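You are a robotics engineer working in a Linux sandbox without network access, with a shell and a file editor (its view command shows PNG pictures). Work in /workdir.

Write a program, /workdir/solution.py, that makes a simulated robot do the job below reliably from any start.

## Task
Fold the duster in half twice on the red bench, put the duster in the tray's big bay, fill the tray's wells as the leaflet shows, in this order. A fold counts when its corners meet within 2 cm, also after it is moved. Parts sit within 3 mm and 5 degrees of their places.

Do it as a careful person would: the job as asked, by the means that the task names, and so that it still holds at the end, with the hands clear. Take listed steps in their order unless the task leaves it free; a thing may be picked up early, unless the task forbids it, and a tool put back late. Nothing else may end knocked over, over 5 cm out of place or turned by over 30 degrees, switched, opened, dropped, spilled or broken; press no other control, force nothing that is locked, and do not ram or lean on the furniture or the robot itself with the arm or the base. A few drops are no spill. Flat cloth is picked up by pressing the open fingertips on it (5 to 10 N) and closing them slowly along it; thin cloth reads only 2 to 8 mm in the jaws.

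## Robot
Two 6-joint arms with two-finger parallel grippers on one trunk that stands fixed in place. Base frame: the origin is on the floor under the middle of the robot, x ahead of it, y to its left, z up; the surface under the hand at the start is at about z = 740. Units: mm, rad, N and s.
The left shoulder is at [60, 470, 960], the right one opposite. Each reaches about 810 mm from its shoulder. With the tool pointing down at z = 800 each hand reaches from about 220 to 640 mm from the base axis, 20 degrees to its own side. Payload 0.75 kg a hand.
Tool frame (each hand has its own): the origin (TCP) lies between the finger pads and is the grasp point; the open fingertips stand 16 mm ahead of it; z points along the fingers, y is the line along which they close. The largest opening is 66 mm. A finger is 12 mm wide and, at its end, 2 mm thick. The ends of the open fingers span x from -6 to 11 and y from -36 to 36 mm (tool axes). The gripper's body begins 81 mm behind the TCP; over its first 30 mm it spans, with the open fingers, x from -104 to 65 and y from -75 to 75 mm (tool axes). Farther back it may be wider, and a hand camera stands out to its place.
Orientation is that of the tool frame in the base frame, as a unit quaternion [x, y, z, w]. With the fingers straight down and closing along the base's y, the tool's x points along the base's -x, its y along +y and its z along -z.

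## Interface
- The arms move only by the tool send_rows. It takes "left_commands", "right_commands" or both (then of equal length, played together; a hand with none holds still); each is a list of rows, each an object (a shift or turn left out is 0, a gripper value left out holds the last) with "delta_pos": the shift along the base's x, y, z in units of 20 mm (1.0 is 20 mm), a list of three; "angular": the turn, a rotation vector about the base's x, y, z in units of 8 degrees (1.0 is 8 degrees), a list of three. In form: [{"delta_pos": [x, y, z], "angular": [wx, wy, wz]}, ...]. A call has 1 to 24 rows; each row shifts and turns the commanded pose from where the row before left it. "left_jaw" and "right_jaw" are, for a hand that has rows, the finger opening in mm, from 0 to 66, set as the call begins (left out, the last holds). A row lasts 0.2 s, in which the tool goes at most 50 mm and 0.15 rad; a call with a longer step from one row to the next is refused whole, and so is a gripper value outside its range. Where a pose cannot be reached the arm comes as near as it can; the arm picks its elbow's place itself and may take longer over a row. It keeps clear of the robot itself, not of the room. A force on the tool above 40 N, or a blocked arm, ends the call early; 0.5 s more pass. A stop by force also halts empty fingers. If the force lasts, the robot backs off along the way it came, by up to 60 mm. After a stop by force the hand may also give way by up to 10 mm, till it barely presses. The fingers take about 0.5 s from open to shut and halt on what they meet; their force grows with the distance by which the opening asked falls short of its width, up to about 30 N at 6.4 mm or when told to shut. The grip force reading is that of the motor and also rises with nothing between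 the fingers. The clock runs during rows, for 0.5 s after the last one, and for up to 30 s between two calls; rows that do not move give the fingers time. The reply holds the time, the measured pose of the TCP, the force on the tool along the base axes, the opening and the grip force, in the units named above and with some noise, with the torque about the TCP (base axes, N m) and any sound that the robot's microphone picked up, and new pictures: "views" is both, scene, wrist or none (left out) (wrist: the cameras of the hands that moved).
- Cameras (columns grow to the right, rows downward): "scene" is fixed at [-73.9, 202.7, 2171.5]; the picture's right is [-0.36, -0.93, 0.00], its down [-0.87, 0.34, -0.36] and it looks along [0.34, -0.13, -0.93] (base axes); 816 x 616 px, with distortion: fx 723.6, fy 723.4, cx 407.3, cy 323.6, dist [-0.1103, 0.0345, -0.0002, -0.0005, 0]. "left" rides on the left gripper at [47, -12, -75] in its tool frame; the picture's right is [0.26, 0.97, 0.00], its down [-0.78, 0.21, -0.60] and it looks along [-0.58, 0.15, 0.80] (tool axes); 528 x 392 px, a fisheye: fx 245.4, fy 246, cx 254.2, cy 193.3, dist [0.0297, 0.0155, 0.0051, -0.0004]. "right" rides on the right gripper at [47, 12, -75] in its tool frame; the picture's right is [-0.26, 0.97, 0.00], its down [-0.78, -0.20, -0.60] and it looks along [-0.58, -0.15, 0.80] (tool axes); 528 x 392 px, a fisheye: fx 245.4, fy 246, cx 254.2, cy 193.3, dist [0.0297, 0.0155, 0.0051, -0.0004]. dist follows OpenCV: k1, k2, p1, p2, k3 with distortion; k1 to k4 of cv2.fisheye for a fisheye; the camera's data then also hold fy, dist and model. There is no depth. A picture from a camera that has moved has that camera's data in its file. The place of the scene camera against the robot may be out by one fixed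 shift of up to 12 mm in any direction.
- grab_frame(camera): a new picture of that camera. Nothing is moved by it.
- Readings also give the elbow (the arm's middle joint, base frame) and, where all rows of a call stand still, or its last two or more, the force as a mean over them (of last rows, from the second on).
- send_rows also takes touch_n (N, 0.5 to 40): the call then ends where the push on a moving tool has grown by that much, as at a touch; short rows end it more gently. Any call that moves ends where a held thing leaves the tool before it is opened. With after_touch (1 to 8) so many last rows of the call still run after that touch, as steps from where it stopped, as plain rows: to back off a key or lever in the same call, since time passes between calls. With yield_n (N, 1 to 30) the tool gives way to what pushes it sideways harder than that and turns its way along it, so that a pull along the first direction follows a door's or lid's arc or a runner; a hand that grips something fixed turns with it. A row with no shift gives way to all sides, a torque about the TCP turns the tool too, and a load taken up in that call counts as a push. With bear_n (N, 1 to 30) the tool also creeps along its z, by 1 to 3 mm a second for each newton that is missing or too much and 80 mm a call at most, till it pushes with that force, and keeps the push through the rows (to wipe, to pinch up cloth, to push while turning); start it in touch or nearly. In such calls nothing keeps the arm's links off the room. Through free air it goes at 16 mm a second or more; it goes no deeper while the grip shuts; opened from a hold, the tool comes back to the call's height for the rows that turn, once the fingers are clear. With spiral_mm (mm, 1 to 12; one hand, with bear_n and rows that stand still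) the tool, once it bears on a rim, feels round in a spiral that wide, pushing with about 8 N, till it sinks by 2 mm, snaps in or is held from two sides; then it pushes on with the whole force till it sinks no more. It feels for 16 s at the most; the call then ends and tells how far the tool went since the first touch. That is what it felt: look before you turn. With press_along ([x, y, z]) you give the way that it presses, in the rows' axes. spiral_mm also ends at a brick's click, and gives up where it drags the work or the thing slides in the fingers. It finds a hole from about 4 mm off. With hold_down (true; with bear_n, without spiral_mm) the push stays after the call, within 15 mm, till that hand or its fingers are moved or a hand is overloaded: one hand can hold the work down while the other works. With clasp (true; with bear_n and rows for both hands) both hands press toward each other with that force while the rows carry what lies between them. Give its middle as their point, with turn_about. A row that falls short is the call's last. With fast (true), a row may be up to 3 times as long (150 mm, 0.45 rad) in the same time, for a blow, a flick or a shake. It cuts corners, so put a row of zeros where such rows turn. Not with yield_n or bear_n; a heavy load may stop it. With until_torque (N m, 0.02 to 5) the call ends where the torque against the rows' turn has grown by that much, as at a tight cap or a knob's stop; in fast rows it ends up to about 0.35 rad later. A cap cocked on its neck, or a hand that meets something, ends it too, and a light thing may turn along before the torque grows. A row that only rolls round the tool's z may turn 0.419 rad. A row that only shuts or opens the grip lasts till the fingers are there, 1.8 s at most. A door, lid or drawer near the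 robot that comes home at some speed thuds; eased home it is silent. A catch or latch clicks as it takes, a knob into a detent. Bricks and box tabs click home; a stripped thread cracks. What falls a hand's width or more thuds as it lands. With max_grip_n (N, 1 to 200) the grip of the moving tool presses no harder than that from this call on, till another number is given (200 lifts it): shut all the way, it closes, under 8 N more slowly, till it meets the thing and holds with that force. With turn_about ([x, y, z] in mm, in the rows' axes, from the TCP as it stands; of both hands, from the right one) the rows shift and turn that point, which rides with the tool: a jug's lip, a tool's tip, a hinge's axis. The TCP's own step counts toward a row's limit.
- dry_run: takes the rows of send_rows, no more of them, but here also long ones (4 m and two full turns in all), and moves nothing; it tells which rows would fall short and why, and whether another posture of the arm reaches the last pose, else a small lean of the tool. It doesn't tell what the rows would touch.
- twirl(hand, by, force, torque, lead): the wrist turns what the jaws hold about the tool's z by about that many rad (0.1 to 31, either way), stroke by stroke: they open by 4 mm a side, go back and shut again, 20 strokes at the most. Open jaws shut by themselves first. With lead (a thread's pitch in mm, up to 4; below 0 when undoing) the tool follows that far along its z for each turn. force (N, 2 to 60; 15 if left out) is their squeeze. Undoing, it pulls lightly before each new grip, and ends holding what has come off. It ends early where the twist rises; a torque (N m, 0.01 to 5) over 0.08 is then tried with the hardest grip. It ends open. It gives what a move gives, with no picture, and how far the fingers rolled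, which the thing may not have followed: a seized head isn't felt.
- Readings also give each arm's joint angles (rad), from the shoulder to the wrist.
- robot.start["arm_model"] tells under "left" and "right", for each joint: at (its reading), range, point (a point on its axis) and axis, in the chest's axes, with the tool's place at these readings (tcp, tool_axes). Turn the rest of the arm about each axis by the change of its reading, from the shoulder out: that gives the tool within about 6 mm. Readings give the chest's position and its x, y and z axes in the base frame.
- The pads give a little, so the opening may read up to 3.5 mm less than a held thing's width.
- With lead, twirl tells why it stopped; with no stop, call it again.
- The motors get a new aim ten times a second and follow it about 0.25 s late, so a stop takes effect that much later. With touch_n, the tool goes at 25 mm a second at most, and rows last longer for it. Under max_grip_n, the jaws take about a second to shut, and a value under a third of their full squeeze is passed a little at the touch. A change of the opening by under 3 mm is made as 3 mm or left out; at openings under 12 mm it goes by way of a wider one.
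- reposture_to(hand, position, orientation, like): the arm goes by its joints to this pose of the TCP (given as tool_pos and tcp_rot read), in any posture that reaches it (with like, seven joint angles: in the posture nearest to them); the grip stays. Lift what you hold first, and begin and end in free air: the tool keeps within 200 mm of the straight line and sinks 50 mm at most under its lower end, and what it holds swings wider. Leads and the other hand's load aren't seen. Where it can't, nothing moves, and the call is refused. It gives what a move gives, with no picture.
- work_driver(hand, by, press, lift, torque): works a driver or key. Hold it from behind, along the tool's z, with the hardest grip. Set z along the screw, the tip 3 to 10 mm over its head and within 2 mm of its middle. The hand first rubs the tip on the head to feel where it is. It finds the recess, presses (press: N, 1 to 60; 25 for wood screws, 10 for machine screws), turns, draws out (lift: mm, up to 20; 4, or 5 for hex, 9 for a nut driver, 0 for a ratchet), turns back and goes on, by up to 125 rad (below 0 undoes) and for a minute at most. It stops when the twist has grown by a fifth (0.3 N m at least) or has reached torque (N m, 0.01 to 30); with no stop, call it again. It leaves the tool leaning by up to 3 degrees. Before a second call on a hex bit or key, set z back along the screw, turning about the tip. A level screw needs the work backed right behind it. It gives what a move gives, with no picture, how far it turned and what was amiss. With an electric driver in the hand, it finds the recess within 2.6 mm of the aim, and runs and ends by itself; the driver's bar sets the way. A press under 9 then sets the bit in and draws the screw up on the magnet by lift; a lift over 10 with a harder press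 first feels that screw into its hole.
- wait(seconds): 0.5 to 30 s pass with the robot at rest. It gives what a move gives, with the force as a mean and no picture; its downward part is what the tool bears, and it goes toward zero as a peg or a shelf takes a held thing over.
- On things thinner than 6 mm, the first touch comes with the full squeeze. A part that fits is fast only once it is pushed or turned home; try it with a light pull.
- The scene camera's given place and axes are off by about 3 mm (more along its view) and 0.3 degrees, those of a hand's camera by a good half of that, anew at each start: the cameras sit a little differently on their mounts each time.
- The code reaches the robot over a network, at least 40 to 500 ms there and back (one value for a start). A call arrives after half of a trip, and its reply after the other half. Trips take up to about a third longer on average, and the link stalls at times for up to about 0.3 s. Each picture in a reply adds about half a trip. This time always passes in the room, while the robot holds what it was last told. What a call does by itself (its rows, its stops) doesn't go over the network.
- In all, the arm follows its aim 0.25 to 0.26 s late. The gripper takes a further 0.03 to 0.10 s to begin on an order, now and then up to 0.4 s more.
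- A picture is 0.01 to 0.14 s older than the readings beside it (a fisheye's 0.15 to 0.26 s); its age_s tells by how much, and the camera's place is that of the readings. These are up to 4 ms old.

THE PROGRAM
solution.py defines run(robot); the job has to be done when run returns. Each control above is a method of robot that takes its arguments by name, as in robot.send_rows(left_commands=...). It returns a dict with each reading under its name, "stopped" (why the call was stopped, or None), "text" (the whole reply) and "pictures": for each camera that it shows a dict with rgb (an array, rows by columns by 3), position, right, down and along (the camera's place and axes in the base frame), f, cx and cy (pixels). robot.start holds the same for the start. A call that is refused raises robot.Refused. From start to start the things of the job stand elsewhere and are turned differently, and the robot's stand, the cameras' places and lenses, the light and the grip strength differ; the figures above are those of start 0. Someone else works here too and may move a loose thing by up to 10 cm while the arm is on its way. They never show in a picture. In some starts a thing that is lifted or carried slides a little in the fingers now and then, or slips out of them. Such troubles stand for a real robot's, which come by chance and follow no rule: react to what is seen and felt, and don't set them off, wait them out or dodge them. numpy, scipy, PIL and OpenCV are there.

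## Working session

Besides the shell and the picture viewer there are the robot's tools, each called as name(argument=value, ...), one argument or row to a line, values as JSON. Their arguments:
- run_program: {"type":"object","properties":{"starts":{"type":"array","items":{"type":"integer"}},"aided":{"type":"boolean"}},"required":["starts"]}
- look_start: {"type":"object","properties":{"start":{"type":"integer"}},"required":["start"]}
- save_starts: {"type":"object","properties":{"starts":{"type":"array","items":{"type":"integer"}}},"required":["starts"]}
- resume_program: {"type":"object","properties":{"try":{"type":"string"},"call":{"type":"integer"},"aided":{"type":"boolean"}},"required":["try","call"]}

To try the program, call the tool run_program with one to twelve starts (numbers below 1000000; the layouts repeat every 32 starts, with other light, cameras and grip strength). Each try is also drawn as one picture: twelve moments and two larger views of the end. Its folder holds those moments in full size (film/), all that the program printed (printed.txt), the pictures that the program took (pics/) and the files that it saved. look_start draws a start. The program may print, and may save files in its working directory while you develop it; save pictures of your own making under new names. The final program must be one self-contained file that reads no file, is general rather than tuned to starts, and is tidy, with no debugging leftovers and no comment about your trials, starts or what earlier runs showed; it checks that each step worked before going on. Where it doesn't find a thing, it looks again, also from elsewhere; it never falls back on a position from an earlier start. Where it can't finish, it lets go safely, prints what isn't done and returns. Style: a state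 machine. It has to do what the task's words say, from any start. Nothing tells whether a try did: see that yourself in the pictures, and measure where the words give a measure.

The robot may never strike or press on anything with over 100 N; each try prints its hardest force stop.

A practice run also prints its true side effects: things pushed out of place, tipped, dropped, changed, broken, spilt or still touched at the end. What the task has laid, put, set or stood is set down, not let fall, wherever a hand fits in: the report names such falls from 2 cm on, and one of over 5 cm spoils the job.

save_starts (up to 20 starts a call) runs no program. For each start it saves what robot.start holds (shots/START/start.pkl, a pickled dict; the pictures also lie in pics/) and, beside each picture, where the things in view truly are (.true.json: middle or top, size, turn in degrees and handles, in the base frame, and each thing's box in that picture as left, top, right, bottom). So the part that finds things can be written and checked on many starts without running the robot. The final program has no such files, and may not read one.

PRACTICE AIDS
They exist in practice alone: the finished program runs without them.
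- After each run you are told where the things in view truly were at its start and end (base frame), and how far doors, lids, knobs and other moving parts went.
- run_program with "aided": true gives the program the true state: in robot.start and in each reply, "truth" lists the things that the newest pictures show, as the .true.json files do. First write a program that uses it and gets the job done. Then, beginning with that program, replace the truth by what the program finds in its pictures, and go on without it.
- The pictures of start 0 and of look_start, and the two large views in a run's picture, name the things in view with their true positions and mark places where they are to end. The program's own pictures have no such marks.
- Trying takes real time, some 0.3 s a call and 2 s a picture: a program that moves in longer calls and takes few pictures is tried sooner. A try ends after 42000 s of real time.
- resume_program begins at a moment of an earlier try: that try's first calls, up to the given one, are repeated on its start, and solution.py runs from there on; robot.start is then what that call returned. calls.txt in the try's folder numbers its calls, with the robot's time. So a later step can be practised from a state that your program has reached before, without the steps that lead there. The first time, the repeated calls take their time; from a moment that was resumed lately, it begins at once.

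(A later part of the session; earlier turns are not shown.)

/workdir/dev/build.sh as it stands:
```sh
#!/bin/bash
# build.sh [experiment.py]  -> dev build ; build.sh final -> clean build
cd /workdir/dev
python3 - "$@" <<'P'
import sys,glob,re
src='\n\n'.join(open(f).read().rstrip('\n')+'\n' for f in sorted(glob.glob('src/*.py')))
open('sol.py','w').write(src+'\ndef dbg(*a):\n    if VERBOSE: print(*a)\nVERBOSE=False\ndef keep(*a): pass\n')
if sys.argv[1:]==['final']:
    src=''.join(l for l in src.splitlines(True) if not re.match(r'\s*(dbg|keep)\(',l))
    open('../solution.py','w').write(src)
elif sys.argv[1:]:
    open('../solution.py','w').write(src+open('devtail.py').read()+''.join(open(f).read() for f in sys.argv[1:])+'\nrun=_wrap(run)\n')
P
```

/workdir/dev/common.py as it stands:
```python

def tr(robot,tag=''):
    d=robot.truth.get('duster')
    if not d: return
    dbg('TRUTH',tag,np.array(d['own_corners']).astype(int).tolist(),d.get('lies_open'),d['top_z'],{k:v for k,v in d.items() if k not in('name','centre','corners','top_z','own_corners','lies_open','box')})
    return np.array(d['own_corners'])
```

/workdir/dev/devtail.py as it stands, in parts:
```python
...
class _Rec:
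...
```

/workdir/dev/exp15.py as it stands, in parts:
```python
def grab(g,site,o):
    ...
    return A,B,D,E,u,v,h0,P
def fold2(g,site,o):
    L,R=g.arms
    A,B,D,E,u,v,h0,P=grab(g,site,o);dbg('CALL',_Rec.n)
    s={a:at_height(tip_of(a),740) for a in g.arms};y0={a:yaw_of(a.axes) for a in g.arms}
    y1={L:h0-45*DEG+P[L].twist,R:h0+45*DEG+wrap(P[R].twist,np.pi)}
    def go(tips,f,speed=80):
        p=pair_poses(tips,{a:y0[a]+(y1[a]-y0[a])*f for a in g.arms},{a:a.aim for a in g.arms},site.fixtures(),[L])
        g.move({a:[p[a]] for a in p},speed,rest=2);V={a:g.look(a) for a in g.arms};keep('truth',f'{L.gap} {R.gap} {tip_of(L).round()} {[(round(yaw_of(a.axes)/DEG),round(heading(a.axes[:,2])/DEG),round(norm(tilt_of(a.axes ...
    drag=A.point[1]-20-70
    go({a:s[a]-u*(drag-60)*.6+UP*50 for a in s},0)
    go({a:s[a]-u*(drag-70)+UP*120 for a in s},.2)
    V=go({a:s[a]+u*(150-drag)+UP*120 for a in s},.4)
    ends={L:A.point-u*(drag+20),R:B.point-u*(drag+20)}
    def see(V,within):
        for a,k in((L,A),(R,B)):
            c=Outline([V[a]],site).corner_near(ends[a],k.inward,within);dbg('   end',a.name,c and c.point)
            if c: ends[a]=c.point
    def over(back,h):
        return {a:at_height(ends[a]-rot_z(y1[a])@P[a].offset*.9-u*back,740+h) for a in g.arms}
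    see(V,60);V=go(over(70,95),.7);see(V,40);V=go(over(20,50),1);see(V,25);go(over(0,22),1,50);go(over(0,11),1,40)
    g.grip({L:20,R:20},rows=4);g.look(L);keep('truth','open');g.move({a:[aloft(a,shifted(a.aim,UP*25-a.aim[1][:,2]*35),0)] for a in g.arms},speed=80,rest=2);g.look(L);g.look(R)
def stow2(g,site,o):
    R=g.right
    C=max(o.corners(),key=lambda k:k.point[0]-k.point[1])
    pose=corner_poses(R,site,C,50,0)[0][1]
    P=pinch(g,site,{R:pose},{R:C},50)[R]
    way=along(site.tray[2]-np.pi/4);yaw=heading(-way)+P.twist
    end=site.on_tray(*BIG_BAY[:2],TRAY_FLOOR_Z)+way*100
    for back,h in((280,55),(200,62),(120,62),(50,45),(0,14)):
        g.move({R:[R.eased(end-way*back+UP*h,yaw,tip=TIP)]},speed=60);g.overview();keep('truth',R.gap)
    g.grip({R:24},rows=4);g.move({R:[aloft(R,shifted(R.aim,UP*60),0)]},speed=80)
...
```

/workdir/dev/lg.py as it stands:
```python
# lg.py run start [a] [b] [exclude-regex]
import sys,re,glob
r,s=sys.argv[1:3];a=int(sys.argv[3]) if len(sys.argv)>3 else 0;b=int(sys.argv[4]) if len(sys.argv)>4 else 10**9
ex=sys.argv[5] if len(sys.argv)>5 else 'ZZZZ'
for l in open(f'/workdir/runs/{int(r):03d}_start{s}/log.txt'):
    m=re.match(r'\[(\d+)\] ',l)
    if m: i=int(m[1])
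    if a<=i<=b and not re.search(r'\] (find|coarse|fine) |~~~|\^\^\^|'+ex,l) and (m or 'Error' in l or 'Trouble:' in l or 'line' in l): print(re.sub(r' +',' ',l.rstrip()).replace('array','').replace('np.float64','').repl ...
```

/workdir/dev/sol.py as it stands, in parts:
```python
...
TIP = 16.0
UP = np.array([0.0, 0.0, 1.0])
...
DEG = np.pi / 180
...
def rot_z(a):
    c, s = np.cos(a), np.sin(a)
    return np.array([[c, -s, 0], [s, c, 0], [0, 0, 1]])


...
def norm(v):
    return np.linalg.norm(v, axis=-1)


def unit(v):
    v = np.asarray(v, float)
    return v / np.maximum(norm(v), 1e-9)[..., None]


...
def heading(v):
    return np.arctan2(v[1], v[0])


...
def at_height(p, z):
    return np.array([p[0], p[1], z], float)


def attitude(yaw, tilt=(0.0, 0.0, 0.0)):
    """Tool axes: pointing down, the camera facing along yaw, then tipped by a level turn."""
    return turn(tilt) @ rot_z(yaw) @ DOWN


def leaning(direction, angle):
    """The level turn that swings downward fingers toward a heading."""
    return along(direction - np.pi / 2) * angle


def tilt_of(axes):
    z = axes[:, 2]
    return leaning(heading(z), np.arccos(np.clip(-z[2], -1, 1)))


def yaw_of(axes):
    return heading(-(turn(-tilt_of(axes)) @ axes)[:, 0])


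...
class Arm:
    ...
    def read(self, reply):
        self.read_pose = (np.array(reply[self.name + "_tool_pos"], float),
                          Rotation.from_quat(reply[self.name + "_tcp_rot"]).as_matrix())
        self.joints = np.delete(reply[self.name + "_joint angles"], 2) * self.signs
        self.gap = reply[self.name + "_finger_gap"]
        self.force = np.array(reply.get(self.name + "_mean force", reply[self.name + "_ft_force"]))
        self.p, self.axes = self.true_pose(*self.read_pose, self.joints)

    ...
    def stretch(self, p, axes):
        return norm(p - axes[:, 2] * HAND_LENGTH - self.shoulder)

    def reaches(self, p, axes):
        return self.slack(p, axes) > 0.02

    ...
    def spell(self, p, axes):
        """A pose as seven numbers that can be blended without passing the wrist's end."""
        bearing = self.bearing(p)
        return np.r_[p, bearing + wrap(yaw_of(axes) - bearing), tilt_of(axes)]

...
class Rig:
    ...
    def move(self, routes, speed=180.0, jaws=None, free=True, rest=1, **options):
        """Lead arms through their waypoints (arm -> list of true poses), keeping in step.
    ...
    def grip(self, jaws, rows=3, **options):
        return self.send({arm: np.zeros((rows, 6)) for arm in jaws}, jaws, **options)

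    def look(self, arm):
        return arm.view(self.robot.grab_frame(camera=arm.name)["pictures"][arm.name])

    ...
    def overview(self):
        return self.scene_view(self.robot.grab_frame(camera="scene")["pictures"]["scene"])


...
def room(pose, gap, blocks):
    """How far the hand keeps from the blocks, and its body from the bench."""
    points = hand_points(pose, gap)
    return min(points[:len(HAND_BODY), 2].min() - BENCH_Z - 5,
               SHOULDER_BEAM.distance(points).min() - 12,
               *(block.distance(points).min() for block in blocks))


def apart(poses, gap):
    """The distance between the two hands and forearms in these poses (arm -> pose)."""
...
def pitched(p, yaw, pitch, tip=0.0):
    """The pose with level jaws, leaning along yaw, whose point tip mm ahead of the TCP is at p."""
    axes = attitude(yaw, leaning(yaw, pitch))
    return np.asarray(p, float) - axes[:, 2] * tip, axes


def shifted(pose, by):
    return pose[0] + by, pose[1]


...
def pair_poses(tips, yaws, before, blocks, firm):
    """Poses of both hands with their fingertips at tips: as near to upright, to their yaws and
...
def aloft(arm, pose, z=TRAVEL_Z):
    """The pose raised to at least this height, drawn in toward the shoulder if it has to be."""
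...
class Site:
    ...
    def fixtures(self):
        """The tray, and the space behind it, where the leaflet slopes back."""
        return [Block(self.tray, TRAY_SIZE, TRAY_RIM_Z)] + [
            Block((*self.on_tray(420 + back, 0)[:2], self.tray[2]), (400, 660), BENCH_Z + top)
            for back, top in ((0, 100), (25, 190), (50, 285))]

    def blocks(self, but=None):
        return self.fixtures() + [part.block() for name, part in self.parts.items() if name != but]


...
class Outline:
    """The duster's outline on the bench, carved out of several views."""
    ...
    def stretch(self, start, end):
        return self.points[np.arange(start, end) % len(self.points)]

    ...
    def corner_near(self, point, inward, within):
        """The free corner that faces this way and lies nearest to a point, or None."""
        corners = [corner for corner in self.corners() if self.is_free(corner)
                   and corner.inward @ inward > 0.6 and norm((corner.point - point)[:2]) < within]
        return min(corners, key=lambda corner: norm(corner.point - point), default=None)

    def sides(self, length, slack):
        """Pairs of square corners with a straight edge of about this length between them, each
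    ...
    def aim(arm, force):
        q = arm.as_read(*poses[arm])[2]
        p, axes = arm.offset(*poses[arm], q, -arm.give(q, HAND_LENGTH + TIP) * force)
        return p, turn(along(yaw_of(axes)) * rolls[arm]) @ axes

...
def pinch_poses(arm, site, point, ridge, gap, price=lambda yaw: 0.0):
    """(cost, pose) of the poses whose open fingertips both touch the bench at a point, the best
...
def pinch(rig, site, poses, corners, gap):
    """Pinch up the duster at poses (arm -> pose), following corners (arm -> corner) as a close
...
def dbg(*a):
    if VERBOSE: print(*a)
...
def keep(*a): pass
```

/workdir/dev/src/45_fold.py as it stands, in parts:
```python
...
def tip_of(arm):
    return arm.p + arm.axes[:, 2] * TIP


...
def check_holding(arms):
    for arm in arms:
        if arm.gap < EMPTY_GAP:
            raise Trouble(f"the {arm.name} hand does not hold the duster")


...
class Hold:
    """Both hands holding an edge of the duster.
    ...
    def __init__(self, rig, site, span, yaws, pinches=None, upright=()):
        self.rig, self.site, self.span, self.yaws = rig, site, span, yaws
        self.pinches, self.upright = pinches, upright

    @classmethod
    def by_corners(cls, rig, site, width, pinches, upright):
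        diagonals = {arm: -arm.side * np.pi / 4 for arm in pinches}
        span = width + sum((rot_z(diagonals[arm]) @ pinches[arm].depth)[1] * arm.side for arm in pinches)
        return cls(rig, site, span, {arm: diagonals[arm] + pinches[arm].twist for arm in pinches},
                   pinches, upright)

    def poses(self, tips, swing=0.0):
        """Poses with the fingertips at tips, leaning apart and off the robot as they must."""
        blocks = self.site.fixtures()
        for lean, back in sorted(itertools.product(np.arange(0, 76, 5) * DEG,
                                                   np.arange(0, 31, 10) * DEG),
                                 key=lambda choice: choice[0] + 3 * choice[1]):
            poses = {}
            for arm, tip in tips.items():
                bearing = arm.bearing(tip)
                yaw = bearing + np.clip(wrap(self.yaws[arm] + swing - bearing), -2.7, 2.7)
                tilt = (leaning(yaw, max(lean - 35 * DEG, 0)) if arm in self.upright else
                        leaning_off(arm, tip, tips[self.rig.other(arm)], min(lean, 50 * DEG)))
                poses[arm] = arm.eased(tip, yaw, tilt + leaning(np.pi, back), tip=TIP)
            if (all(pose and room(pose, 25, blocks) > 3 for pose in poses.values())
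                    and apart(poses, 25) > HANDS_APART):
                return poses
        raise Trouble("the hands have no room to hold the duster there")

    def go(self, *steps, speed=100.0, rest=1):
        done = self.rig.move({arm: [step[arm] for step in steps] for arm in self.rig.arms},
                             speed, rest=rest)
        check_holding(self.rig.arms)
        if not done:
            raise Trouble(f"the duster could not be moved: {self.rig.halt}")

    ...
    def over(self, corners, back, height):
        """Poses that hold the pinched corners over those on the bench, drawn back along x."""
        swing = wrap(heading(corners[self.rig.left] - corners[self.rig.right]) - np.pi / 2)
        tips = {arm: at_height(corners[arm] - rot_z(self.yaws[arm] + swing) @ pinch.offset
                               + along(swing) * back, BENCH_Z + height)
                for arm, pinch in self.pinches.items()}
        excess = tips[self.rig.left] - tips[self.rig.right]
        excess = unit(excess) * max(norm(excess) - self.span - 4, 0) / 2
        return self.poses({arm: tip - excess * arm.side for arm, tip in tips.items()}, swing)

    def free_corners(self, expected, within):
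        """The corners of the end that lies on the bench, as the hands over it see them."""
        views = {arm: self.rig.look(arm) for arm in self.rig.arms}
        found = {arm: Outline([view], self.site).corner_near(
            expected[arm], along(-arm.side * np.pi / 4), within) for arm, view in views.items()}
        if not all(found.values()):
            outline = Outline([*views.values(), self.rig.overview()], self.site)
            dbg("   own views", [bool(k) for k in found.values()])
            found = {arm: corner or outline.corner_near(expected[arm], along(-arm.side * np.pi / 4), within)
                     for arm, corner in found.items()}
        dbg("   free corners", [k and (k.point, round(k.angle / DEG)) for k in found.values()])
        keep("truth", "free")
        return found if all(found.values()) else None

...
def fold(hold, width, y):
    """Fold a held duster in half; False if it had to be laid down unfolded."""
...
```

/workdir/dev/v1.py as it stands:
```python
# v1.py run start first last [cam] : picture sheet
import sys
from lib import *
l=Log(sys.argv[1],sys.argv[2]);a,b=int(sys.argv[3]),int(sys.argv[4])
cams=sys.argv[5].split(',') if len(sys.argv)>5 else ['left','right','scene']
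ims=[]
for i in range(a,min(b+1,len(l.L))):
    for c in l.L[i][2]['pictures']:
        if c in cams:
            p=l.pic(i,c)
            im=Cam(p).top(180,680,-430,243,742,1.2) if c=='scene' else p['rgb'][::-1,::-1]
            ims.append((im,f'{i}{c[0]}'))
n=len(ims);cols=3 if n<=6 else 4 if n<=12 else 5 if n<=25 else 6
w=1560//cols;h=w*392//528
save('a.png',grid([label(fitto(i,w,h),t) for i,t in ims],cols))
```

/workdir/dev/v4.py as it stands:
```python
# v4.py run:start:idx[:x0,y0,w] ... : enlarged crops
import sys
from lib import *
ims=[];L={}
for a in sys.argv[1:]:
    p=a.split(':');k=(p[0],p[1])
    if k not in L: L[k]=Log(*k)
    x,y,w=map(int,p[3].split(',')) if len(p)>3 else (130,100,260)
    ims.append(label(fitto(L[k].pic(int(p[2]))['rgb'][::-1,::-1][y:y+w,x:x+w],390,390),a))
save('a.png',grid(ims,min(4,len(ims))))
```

View /workdir/tmp/a.png

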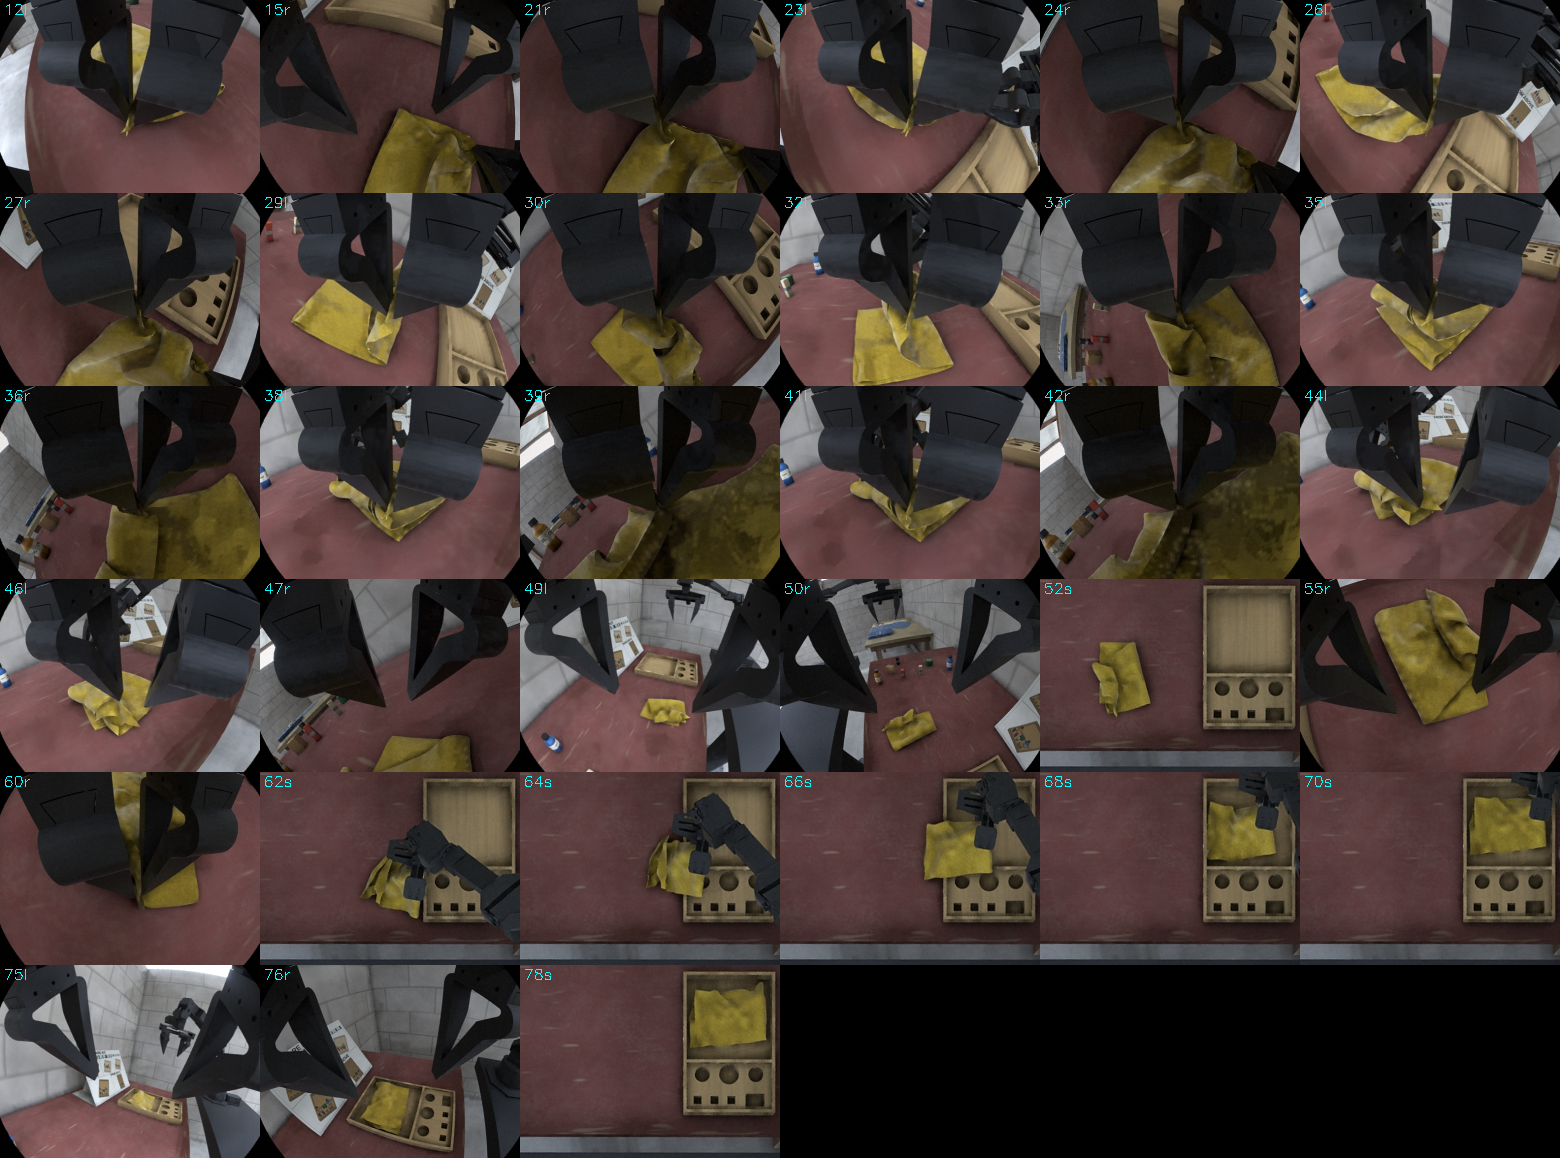

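```bash
cd /workdir/dev; python3 v4.py 29:26:26:50,80,280 29:26:29:50,110,280 29:26:32:120,110,280 29:26:35:120,110,280 29:26:41:120,110,280 29:26:46:120,110,280 29:26:55:100,0,330 29:26:30:120,110,280
```

```text
(no output)
```

View /workdir/tmp/a.png

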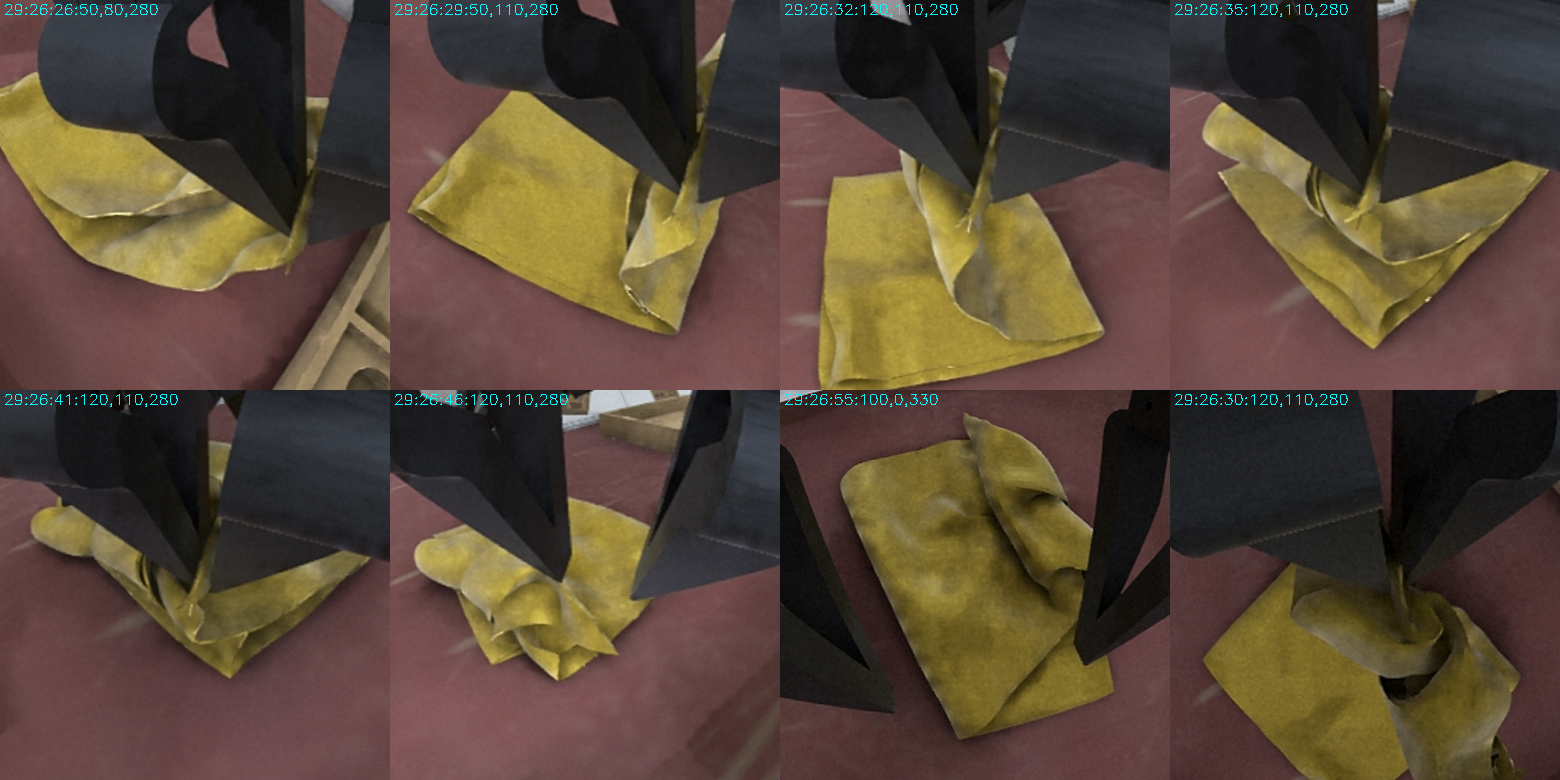

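```bash
cd /workdir/dev; python3 - <<'E'
import re
s=open('src/45_fold.py').read()
a=s.index('    def poses(self, tips, swing=0.0):');b=s.index('    def go(self')
s=s[:a]+'''    def poses(self, tips, swing=0.0):
        """The next poses, with the fingertips at tips and the edge turned by swing."""
        self.last = pair_poses(tips, {arm: yaw + swing for arm, yaw in self.yaws.items()}, self.last,
                               self.site.fixtures(), self.upright)
        return self.last

'''+s[b:]
s=s.replace('''        self.pinches, self.upright = pinches, upright
''','''        self.pinches, self.upright = pinches, upright
        self.last = {arm: arm.aim for arm in rig.arms}
''')
s=s.replace('''        return self.poses({arm: tip - excess * arm.side for arm, tip in tips.items()}, swing)
''','''        poses = self.poses({arm: tip - excess * arm.side for arm, tip in tips.items()}, swing)
        return {arm: shifted(pose, 0.5 * (rot_z(self.yaws[arm] + swing) - rot_z(yaw_of(pose[1])))
                             @ self.pinches[arm].offset) for arm, pose in poses.items()}
''')
s=s.replace('''        check_holding(self.rig.arms)
        if not done:''','''        dbg("   go", [(a.gap, tip_of(a).round(), round(yaw_of(a.axes)/DEG), round(heading(a.axes[:,2])/DEG), round(norm(tilt_of(a.axes))/DEG)) for a in self.rig.arms])
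        check_holding(self.rig.arms)
        if not done:''')
s=s.replace('''        found = {arm: Outline([view], self.site).corner_near(''','''        found = {arm: Outline([view], self.site).corner_near(''')
open('src/45_fold.py','w').write(s)
s=open('exp15.py').read()
a=s.index('def fold2');b=s.index('def stow2')
s=s[:a]+'''def fold2(g,site,o):
    L,R=g.arms
    A,B,D,E,u,v,h0,P=grab(g,site,o);dbg('CALL',_Rec.n)
    hold=Hold.by_corners(g,site,150,P,[L]);dbg('span',hold.span,norm(tip_of(L)-tip_of(R)))
    dbg(fold(hold,150,10))
'''+s[b:]
open('exp16.py','w').write(s)
E
./build.sh common.py cal.py exp16.py
```

```text
(no output)
```

resume_program(
  try="024_start26",
  call=210,
  aided=true,
)

```text
start 26: the program ran to its end; ended at 490 s after 34 calls; force stops 0; side effects: care cloth is still touched; picture: runs/030_start26/film.png
truly, at the start (base frame, mm): duster middle [457.0, 16.0, 755.0], its own corners [[454.0, 121.0, 741.0], [462.0, 9.0, 741.0], [518.0, -122.0, 744.0], [423.0, 57.0, 741.0]], 24% lying open; red bench top [590.0, 0.0, 740.0], turned -90.0 degrees; tray's big bay top [531.0, -305.0, 748.0], turned -90.0 degrees; oil bottle middle [310.0, 277.0, 785.0], turned -172.0 degrees; beeswax tin middle [637.0, 425.0, 758.0], turned -25.0 degrees; soap bottle middle [734.0, 329.0, 785.0], turned 58.0 degrees; red filler stick middle [385.0, 264.0, 768.0], turned -122.0 degrees; cream filler stick middle [552.0, 263.0, 768.0], turned -63.0 degrees; cork rubber middle [392.0, 422.0, 765.0], turned -34.0 degrees; wooden kit tray middle [468.0, -305.0, 756.0], turned -90.0 degrees
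truly, at the end (base frame, mm): duster middle [422.0, -17.0, 795.0], its own corners [[376.0, -2.0, 743.0], [403.0, 12.0, 742.0], [369.0, 78.0, 848.0], [389.0, 54.0, 823.0]], 15% lying open; red bench top [590.0, 0.0, 740.0], turned -90.0 degrees; tray's big bay top [531.0, -305.0, 748.0], turned -90.0 degrees; oil bottle middle [320.0, 342.0, 785.0], turned -159.0 degrees; beeswax tin middle [637.0, 425.0, 758.0], turned -25.0 degrees; soap bottle middle [734.0, 329.0, 785.0], turned 58.0 degrees; black filler stick middle [449.0, 508.0, 768.0], turned 47.0 degrees; red filler stick middle [457.0, 343.0, 768.0], turned -109.0 degrees; cream filler stick middle [558.0, 343.0, 768.0], turned -13.0 degrees; cork rubber middle [392.0, 422.0, 765.0], turned -34.0 degrees; wooden kit tray middle [468.0, -305.0, 756.0], turned -90.0 degrees
init__
    raise Trouble("the duster is not in view")
<run_path>.Trouble: the duster is not in view
```

```bash
cd /workdir/dev; python3 lg.py 30 26 6 999 'press '; python3 v1.py 30 26 21 99
```

```text
[7] close look left [ 2.8 -1.4 0. ] 99
[9] pressed [('l',43,0,([-1.2,0.8,-0.9]),([-4.,7.,10.]),(([23.2,-0.3]),-4))]
[12] pinched [2.7] ['']
[12] TRUTH pinched [[323,242,741],[324,238,743],[337,-43,767],[341,-45,761]] 0.46 [5. 7.]
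[15] close look right [ -9.9 -13.7 0. ] 96
[20] pressed [('r',-62,21,([0.6,0.2,0.8]),([ 4.,2.,15.]),(([22.3,1.5]),173))]
[23] pinched [3.4] ['']
[23] TRUTH pinched [[330,240,741],[331,236,743],[346,-33,774],[354,-39,766]] 0.42 [ 5. 13.]
[23] CALL 25
[23] span 116.59 83.95
[26] go [(2.3,([ 358.,63.,1086.]),-45,-80,10),(2.3,([ 361.,-42.,1085.]),-158,106,28)]
[27] go [(2.7,([ 216.,68.,1081.]),-45,-98,9),(2.3,([ 215.,-47.,1086.]),-141,99,27)]
[29] go [(2.1,([526.,67.,869.]),-49,-81,15),(2.3,([525.,-45.,871.]),-165,84,20)]
[30] go [(2.1,([373.,71.,833.]),-48,-93,13),(2.3,([374.,-55.,832.]),-157,89,21)]
[32] Traceback (most recent call last):
 File "solution.py",line 2079,in run
 File "solution.py",line 2135,in run
 File "solution.py",line 2122,in fold2
 File "solution.py",line 1395,in fold
 File "solution.py",line 1313,in fold_back
 File "solution.py",line 1296,in free_corners
 found = {arm: Outline([view],self.site).corner_near(
 File "solution.py",line 1037,in __init__
<run_path>.Trouble: the duster is not in view
```

View /workdir/tmp/a.png

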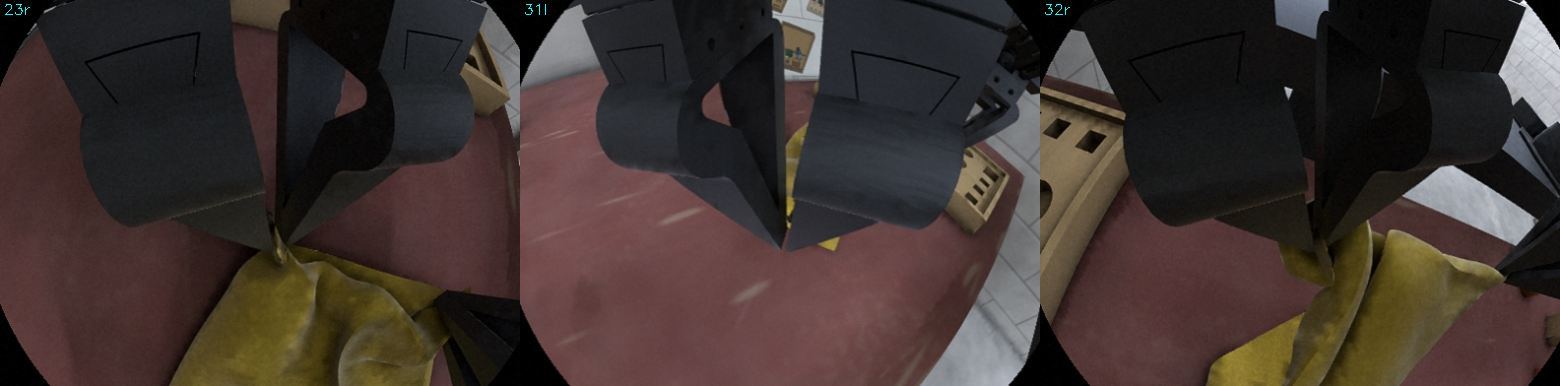

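```bash
cd /workdir/dev; for f in exp7.py exp10.py exp11.py exp14.py; do echo "#### $f"; cat $f; done; for r in 19 20 21 22; do echo RUN $r; python3 lg.py $r 26 0 999 'close look|see |press' | cut -c1-150 | head -24; done
```

```text
#### exp7.py

def clear_lane(g,site,o):
    L=g.left
    def inway(p,m=0): return (p[0]<site.front+420+m and p[1]<site.lane+240+m) or norm((o.points-p)[:,:2]).min()<80+m
    for n in sorted(WELLS,key=lambda n:-site.parts[n].foot[1]):
        p=site.parts[n].foot
        if not inway(p): continue
        spots=Grid((site.front+60,760),(100,site.bench[1]+600),20).points(BENCH_Z).reshape(-1,3)
        spots=sorted([s for s in spots if not inway(s,25) and 280<norm((s-L.shoulder)[:2])<660],key=lambda s:norm(s-p))
        stand_part(g,site,L,take_part(g,site,L,n,False),spots)
def cloth(g,site,o):
    shakes=0
    for k in range(5):
        hold=take_side(g,site,o.sides(DUSTER-5,25),44,1) if o.area>.6*DUSTER**2 else None
        ok=hold and fold(hold,DUSTER)
        if not hold: shake_out(g,site,o,shakes);shakes+=1
        o=see_duster(g,site)
        if ok: break
    else: return
    second(g,site,o)
def second(g,site,o):
    hold=take_side(g,site,o.sides(DUSTER/2,30),56,3)
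    dbg('FOLD2',fold(hold,DUSTER/2));o=see_duster(g,site)
    C=tr(g.robot).mean(0)
    stow(g,site,min(o.corners(),key=lambda k:norm(k.point-C)))
    see_duster(g,site,site.on_tray(63,0),755)
def run(robot):
    g=Rig(robot);L,R=g.arms
    site,views=survey(g)
    for n in WELLS: site.parts[n]=find_part(n,views,site)
    o=see_duster(g,site,site.on_bench(-100,-20))
    clear_lane(g,site,o);travel(g,{L:L.rest})
    cloth(g,site,o)
#### exp10.py

GAP=44
def run(robot):
    g,site=resume(robot);L,R=g.arms
    o=see_duster(g,site)
    S=o.sides(150,30);S.sort(key=lambda s:s[1].point[1])
    (_,a,b),(_,c,d)=S[0],S[-1]
    mid=(a.point+b.point+c.point+d.point)/4;u=unit(c.point+d.point-a.point-b.point)
    yaw=heading(u)-np.pi/2;f=site.front
    dbg(mid,yaw/DEG)
    travel(g,{L:L.gazing((330,300,900),(350,0,790),below=5*DEG)})
    pose=next(p for p in (pitched(at_height(mid,741),yaw,t*DEG,TIP) for t in range(0,50,5)) if R.reaches(*p))
    pinch(g,site,{R:pose},{},GAP)
    def at(x,y,h,yaw=np.pi/2): return R.eased(np.array([x,y,740+h]),yaw,tip=TIP)
    for r in ([at(*mid[:2],80,yaw)],[at(mid[0],0,200,yaw)],[at(f+40,-40,220),at(f-25,-40,200)],[at(f-10,-40,125),at(f+70,-40,80)],[at(f+190,-40,40),at(f+225,-40,8)]):
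        g.move({R:r},speed=80,rest=2);g.look(L);keep('truth',str(R.gap))
    g.grip({R:24},rows=4);g.move({R:[shifted(R.aim,UP*60)]},speed=80);g.look(L);keep('truth','open')
    o=see_duster(g,site)
    far=sorted(o.corners(),key=lambda k:-k.point[0])[:2]
    sp=o.points[np.argmax(o.points[:,0]-10*abs(o.points[:,1]-o.middle[1]))]
    travel(g,{L:L.gazing((400,130,950),site.on_tray(63,60),below=5*DEG)})
    pinch(g,site,{R:pitched(at_height(sp-[20,0,0],741),np.pi/2,0,TIP)},{},50)
    B=site.on_tray(63,0)
    for r in ([at(sp[0]-80,sp[1],190)],[at(B[0],B[1]+150,180,0)],[at(B[0],B[1]+130,160,0),at(B[0],B[1]+40,120,0)],[at(B[0],B[1]-60,60,0),at(B[0],B[1]-75,20,0)]):
        g.move({R:r},speed=80,rest=2);g.look(L);keep('truth',str(R.gap))
    g.grip({R:20},rows=4);g.move({R:[shifted(R.aim,UP*60)]},speed=80);g.look(R);keep('truth','open')
    see_duster(g,site,site.on_tray(63,0),755)
#### exp11.py

GAP=36;IN=9;FROM=55
def run(robot):
    g,site=resume(robot);L,R=g.arms
    o=see_duster(g,site)
    S=o.sides(150,30);S.sort(key=lambda s:s[1].point[1])
    (_,D,E),(_,B,A)=S[0],S[-1]
    mid=(A.point+D.point)/2;u=unit(D.point-A.point);v=unit(B.point-A.point)
    travel(g,{R:R.gazing((540,-190,850),(380,-30,770),below=20*DEG)})
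    pose=pitched(at_height(A.point+v*FROM+u*IN,741),heading(u)+np.pi/2,0,TIP)
    pinch(g,site,{L:pose},{L:A},GAP)
    s=at_height(tip_of(L),BENCH_Z);r=(mid-s)@u;y0=yaw_of(L.axes);y1=y0
    dbg(s,r,y0/DEG,y1/DEG)
    for f,h in ((.1,60),(.3,100),(.5,115),(.7,100),(.86,55),(.92,22),(.93,9)):
        g.move({L:[L.eased(s+u*2*r*f+UP*h,y0+(y1-y0)*f,tip=TIP)]},speed=80,rest=2);g.look(R);keep('truth',str(L.gap))
    g.look(L)
    g.grip({L:20},rows=4);g.look(R);g.look(L);keep('truth','open')
    g.move({L:[L.eased(s+u*(2*r+35)+UP*8,y0,tip=TIP)]},speed=40);g.look(R);keep('truth','comb')
    g.move({L:[aloft(L,shifted(L.aim,UP*60),0)]},speed=80);g.look(L)
    o=see_duster(g,site)
#### exp14.py

def run(robot):
    g,site=resume(robot);L,R=g.arms
    o=see_duster(g,site)
    S=o.sides(150,30);S.sort(key=lambda s:s[1].point[1])
    (_,D,E),(_,B,A)=S[0],S[-1]
    K={L:A,R:D}
    def tq(a): return (np.array(robot.last[a.name+'_torque'])@a.axes)[0]
    # roll probe on the bare bench
    base={L:pitched([300,330-70,741],-45*DEG,0,TIP),R:pitched([310,-120,741],45*DEG,0,TIP)}
    base[L]=pitched([285,150,741],0,0,TIP)
    travel(g,{a:shifted(p,UP*25) for a,p in base.items()},jaws={L:56,R:56})
    for r in (-2,-1,-.5,0,.5,1,2):
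        P={a:(p[0],turn(along(yaw_of(p[1]))*r*DEG)@p[1]) for a,p in base.items()}
        g.move({a:[shifted(p,UP*22),shifted(p,UP*10)] for a,p in P.items()},rest=2);t0={a:tq(a) for a in P}
        g.move({a:[pressing(a,p)] for a,p in P.items()},speed=50,free=False,rest=2)
        dbg('roll',r,*['%s %.2f tq %.2f F %.0f z %.1f'%(a.name,a.axes[2,1]/DEG,tq(a)-t0[a],a.force[2],tip_of(a)[2]) for a in P])
    for gap in (56,50,50):
        P={a:corner_poses(a,site,K[a],gap)[0][1] for a in K}
        pinch(g,site,P,K,gap)
        g.move({a:[shifted(P[a],UP*40)] for a in P},speed=60);[g.look(a) for a in P];keep('truth','up')
        g.move({a:[shifted(P[a],UP*5-K[a].inward*4)] for a in P},speed=60)
        g.grip({L:24,R:24},rows=4);g.move({a:[shifted(P[a],UP*60)] for a in P},speed=60,jaws=None);g.grip({L:66,R:66})
        K={a:Outline([g.look(a)],site).corner_near(K[a].point,K[a].inward,40) for a in K};keep('truth','down')
RUN 19
[5] TRUTH [[284,184,741],[289,179,742],[329,-110,745],[331,-113,741]] 0.49 [7. 5.]
[5] [382.6 44. 742. ] 7.57
[13] pinched [1.7] ['']
[13] TRUTH pinched [[287,190,741],[300,166,743],[313,-86,747],[325,-96,741]] 0.45 [27. 17.]
[15] TRUTH 1.7 [[288,191,741],[281,124,741],[285,-25,741],[325,-96,741]] 0.42 [67.]
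[17] TRUTH 1.7 [[427,115,741],[344,46,792],[320,31,810],[349,-95,742]] 0.22 [34.]
[19] TRUTH 1.7 [[293,50,741],[186,-68,791],[177,-92,815],[338,-30,741]] 0.15 [35.]
[21] TRUTH 1.7 [[294,50,741],[227,-81,705],[238,-130,740],[334,-31,741]] 0.20 [61.]
[23] TRUTH 1.7 [[334,49,741],[329,-110,741],[370,-151,742],[379,-34,741]] 0.29 [58.]
[26] TRUTH open [[334,49,741],[327,-116,741],[371,-151,742],[379,-34,741]] 0.30 [56.]
[31] TRUTH [[334,49,741],[327,-116,741],[371,-151,742],[379,-34,741]] 0.30 [56.]
[39] pinched [1.9] ['']
[39] TRUTH pinched [[338,49,741],[346,-120,741],[387,-153,742],[391,-33,741]] 0.28 [53.]
[41] TRUTH 1.9 [[335,48,741],[392,-99,802],[403,-163,859],[449,-60,741]] 0.17 []
[43] TRUTH 1.9 [[472,-33,741],[490,-135,803],[465,-107,838],[551,-148,741]] 0.16 [51.]
[45] TRUTH 1.9 [[510,-32,741],[469,-180,761],[418,-248,777],[552,-157,741]] 0.28 []
[47] TRUTH 1.9 [[559,-123,741],[472,-264,749],[425,-333,767],[550,-189,740]] 0.34 [67.]
[50] TRUTH open [[559,-123,741],[470,-263,749],[425,-333,767],[550,-189,740]] 0.34 [67.]
[55] TRUTH [[559,-123,741],[470,-263,749],[425,-333,767],[550,-189,740]] 0.34 [67.]
RUN 20
[5] TRUTH [[284,184,741],[289,179,742],[329,-110,745],[331,-113,741]] 0.49 [7. 5.]
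[13] pinched [2.7] ['']
[13] TRUTH pinched [[283,187,758],[294,180,764],[322,-105,745],[327,-107,741]] 0.46 [14. 7.]
[13] [305.7 171.5 740. ] 137.49 -36.37 -126.36
[15] TRUTH 2.7 [[290,162,801],[300,154,807],[322,-105,745],[327,-107,741]] 0.42 [14. 7.]
[17] TRUTH 2.7 [[304,111,846],[309,99,852],[322,-105,745],[327,-107,741]] 0.32 [14. 7.]
[19] TRUTH 2.7 [[321,62,857],[323,48,864],[322,-105,745],[327,-107,741]] 0.26 [16. 7.]
[21] TRUTH 2.7 [[336,7,843],[333,-7,850],[322,-106,746],[327,-107,741]] 0.20 [16. 7.]
[23] TRUTH 2.7 [[349,-46,798],[343,-58,804],[321,-107,748],[327,-108,741]] 0.20 [15. 9.]
[25] TRUTH 2.7 [[356,-73,764],[347,-83,771],[322,-109,744],[327,-108,741]] 0.20 [15. 53. 51. 45. 44. 6.]
[27] TRUTH 2.7 [[357,-80,745],[348,-89,752],[320,-112,741],[326,-112,740]] 0.20 [15. 49. 45. 38. 34. 6.]
[33] TRUTH open [[351,-74,759],[343,-85,762],[315,-109,741],[321,-109,740]] 0.20 [14. 53. 50. 42. 39. 6.]
[38] TRUTH [[351,-74,759],[343,-85,762],[315,-109,741],[321,-109,740]] 0.20 [14. 53. 50. 42. 39. 6.]
RUN 21
[5] TRUTH [[284,184,741],[289,179,742],[329,-110,745],[331,-113,741]] 0.49 [7. 5.]
[14] pinched [1.5] ['']
[14] TRUTH pinched [[284,195,741],[289,188,757],[330,-111,746],[332,-113,741]] 0.49 [18. 6.]
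[14] [342.7 186. 740. ] 146.22 8.64 8.64
[16] TRUTH 1.5 [[284,195,741],[291,163,800],[330,-111,746],[332,-113,741]] 0.49 [67. 6.]
[18] TRUTH 1.5 [[284,195,741],[301,102,850],[330,-111,746],[332,-113,741]] 0.46 [6.]
[20] TRUTH 1.5 [[284,195,741],[307,34,860],[330,-111,746],[332,-113,741]] 0.42 [6.]
[22] TRUTH 1.5 [[264,145,749],[320,-27,844],[330,-111,746],[332,-113,741]] 0.37 [6.]
[24] TRUTH 1.5 [[257,122,743],[324,-67,795],[330,-111,746],[332,-113,741]] 0.35 [66. 6.]
[26] TRUTH 1.5 [[252,108,743],[327,-85,762],[329,-112,748],[331,-113,741]] 0.35 [30. 35. 7.]
[28] TRUTH 1.5 [[251,106,743],[331,-84,756],[329,-112,745],[331,-113,741]] 0.35 [30. 33. 5.]
[32] TRUTH open [[251,108,743],[332,-85,758],[329,-108,745],[331,-109,741]] 0.35 [27. 29. 5.]
[34] TRUTH comb [[248,67,744],[341,-131,756],[339,-146,745],[341,-147,741]] 0.35 [19. 22. 5.]
[41] TRUTH [[248,67,744],[341,-131,755],[339,-146,745],[341,-147,741]] 0.35 [18. 21. 5.]
RUN 22
[5] TRUTH [[284,184,741],[289,179,742],[329,-110,745],[331,-113,741]] 0.49 [7. 5.]
[12] pinched [1.7] ['']
[12] TRUTH pinched [[291,178,741],[296,173,742],[336,-128,746],[344,-131,741]] 0.49 [ 7. 10.]
[20] pinched [2.3] ['']
[20] TRUTH pinched [[283,162,741],[287,157,742],[347,-121,759],[344,-113,756]] 0.46 [6. 9.]
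[23] TRUTH 2.3 1.7 [27,20] [[266,115,741],[270,110,742],[347,-151,802],[346,-143,800]] 0.43 [6. 8.]
[26] TRUTH 2.3 1.7 [30,20] [[266,64,741],[271,59,742],[347,-159,852],[347,-151,851]] 0.37 [7. 8.]
[29] TRUTH 2.1 1.7 [25,25] [[266,58,741],[271,54,742],[330,-70,852],[334,-65,853]] 0.25 [6. 6.]
[30] [269.7 56.8 742. ]
[30] TRUTH [[266,58,741],[271,54,742],[330,-70,852],[334,-65,853]] 0.25 886.00 {}
[33] TRUTH 2.1 1.7 [21,39] [[266,58,741],[271,54,742],[288,-22,831],[301,-23,828]] 0.21 [ 6. 13.]
[33] Traceback (most recent call last):
 File "solution.py",line 2032,in run
 File "solution.py",line 2086,in run
 File "solution.py",line 2075,in go
 File "solution.py",line 2073,in poses
 File "solution.py",line 1191,in poses
<run_path>.Trouble: the hands have no room to hold the duster there
```

```bash
cd /workdir/dev; python3 - <<'E'
s=open('exp15.py').read()
b=s.index('def stow2')
s='''
def desc(g): return [(a.gap,tip_of(a).round().tolist(),round(yaw_of(a.axes)/DEG),round(heading(a.axes[:,2])/DEG),round(norm(tilt_of(a.axes))/DEG)) for a in g.arms]
def tipped(tip,yaw,psi,th):
    ax=attitude(yaw,leaning(psi,th));return tip-ax[:,2]*TIP,ax
def fold2(g,site,o):
    L,R=g.arms
    S=o.sides(150,30);S.sort(key=lambda s:s[1].point[1])
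    (_,D,E),(_,B,A)=S[0],S[-1]
    u=unit(A.point+B.point-D.point-E.point);v=np.cross(u,UP);h0=heading(v)
    GAP=48;y0=heading(-D.inward)
    pose=next(p for p in (pitched(at_height(D.point+D.inward*GAP*.45,741),y0,t*DEG,TIP) for t in range(-28,30,4)) if L.reaches(*p) and room(p,GAP,site.blocks())>5)
    P=pinch(g,site,{L:pose},{L:D},GAP)
    def lpose(tip,psi,th): return tipped(tip,y0+2*(psi+90)*DEG,h0+psi*DEG,th*DEG)
    g.move({L:[lpose(at_height(tip_of(L)+[5,-25,0],765),-70,52)]},speed=60)
    E.point=E.point+[-5,-38,0]
    pose=next(p for _,p in pinch_poses(R,site,E.point-v*13+u*8,h0,36) if apart({R:p,L:L.aim},40)>12 and apart({R:shifted(p,UP*50),L:L.aim},66)>3)
    P.update(pinch(g,site,{R:pose},{R:E},36));dbg('CALL',_Rec.n,desc(g))
    s={a:at_height(tip_of(a),740) for a in g.arms};ry=h0+np.pi*round((R.spell(*R.aim)[3]-h0)/np.pi)
    def go(tips,psi,th,speed=80):
        lp=lpose(tips[L],psi,th)
        C=[(t+abs(dy)*.6,tipped(tips[R],ry+dy*DEG,d*DEG,t*DEG)) for t in range(0,60,5) for d in range(0,150,15) for dy in(-20,0,20)]
        rp=next(p for _,p in sorted(C,key=lambda c:c[0]) if R.stretch(*p)<592 and R.reaches(*p) and room(p,20,site.fixtures())>3 and apart({L:lp,R:p},20)>15)
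        g.move({L:[lp],R:[rp]},speed,rest=2);[g.look(a) for a in g.arms];keep('truth',str(desc(g)))
    g.overview();C=tr(g.robot);a2=C[np.argsort(C[:,2])[:2]].mean(0)
    drag=a2[1]-70;s[R]=s[L]+v*100
    go({a:s[a]-u*(drag-60)*.6+UP*55 for a in s},-75,52)
    go({a:s[a]-u*(drag-60)+UP*120 for a in s},-85,60)
    go({a:s[a]+u*(150-drag)+UP*120 for a in s},-85,65)
    g.overview();C=tr(g.robot);a2=C[np.argsort(C[:,2])[:2]].mean(0)
    def over(back,h):
        return {L:at_height(a2+v*30-u*(32+back),740+h),R:at_height(a2+v*132-u*(14+back),740+h-6)}
    go(over(45,90),-70,65);go(over(12,50),-58,64);go(over(0,28),-52,60,40)
    g.grip({L:24,R:22},rows=4);g.look(L);g.look(R);keep('truth','open')
    g.move({L:[shifted(L.aim,UP*10-L.aim[1][:,2]*45)],R:[aloft(R,shifted(R.aim,UP*25-R.aim[1][:,2]*35),0)]},speed=60,rest=2);g.look(L);g.look(R)
'''+s[b:]
open('exp17.py','w').write(s)
E
./build.sh common.py cal.py exp17.py
```

```text
(no output)
```

resume_program(
  try="024_start26",
  call=210,
  aided=true,
)

```text
start 26: the program ran to its end; ended at 539 s after 82 calls; force stops 0; side effects: none; picture: runs/031_start26/film.png
truly, at the start (base frame, mm): duster middle [457.0, 16.0, 755.0], its own corners [[454.0, 121.0, 741.0], [462.0, 9.0, 741.0], [518.0, -122.0, 744.0], [423.0, 57.0, 741.0]], 24% lying open; red bench top [590.0, 0.0, 740.0], turned -90.0 degrees; tray's big bay top [531.0, -305.0, 748.0], turned -90.0 degrees; oil bottle middle [310.0, 277.0, 785.0], turned -172.0 degrees; beeswax tin middle [637.0, 425.0, 758.0], turned -25.0 degrees; soap bottle middle [734.0, 329.0, 785.0], turned 58.0 degrees; red filler stick middle [385.0, 264.0, 768.0], turned -122.0 degrees; cream filler stick middle [552.0, 263.0, 768.0], turned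 -63.0 degrees; cork rubber middle [392.0, 422.0, 765.0], turned -34.0 degrees; wooden kit tray middle [468.0, -305.0, 756.0], turned -90.0 degrees
truly, at the end (base frame, mm): duster middle [546.0, -316.0, 756.0], its own corners [[523.0, -198.0, 749.0], [520.0, -205.0, 751.0], [466.0, -256.0, 760.0], [453.0, -280.0, 752.0]], 27% lying open; red bench top [590.0, 0.0, 740.0], turned -90.0 degrees; tray's big bay top [531.0, -305.0, 748.0], turned -90.0 degrees; oil bottle middle [320.0, 342.0, 785.0], turned -159.0 degrees; beeswax tin middle [637.0, 425.0, 758.0], turned -25.0 degrees; soap bottle middle [734.0, 329.0, 785.0], turned 58.0 degrees; black filler stick middle [449.0, 508.0, 768.0], turned 47.0 degrees; red filler stick middle [457.0, 343.0, 768.0], turned -109.0 degrees; cream filler stick middle [558.0, 343.0, 768.0], turned -13.0 degrees; cork rubber middle [392.0, 422.0, 765.0], turned -34.0 degrees; wooden kit tray middle [468.0, -305.0, 756.0], turned -90.0 degrees
```

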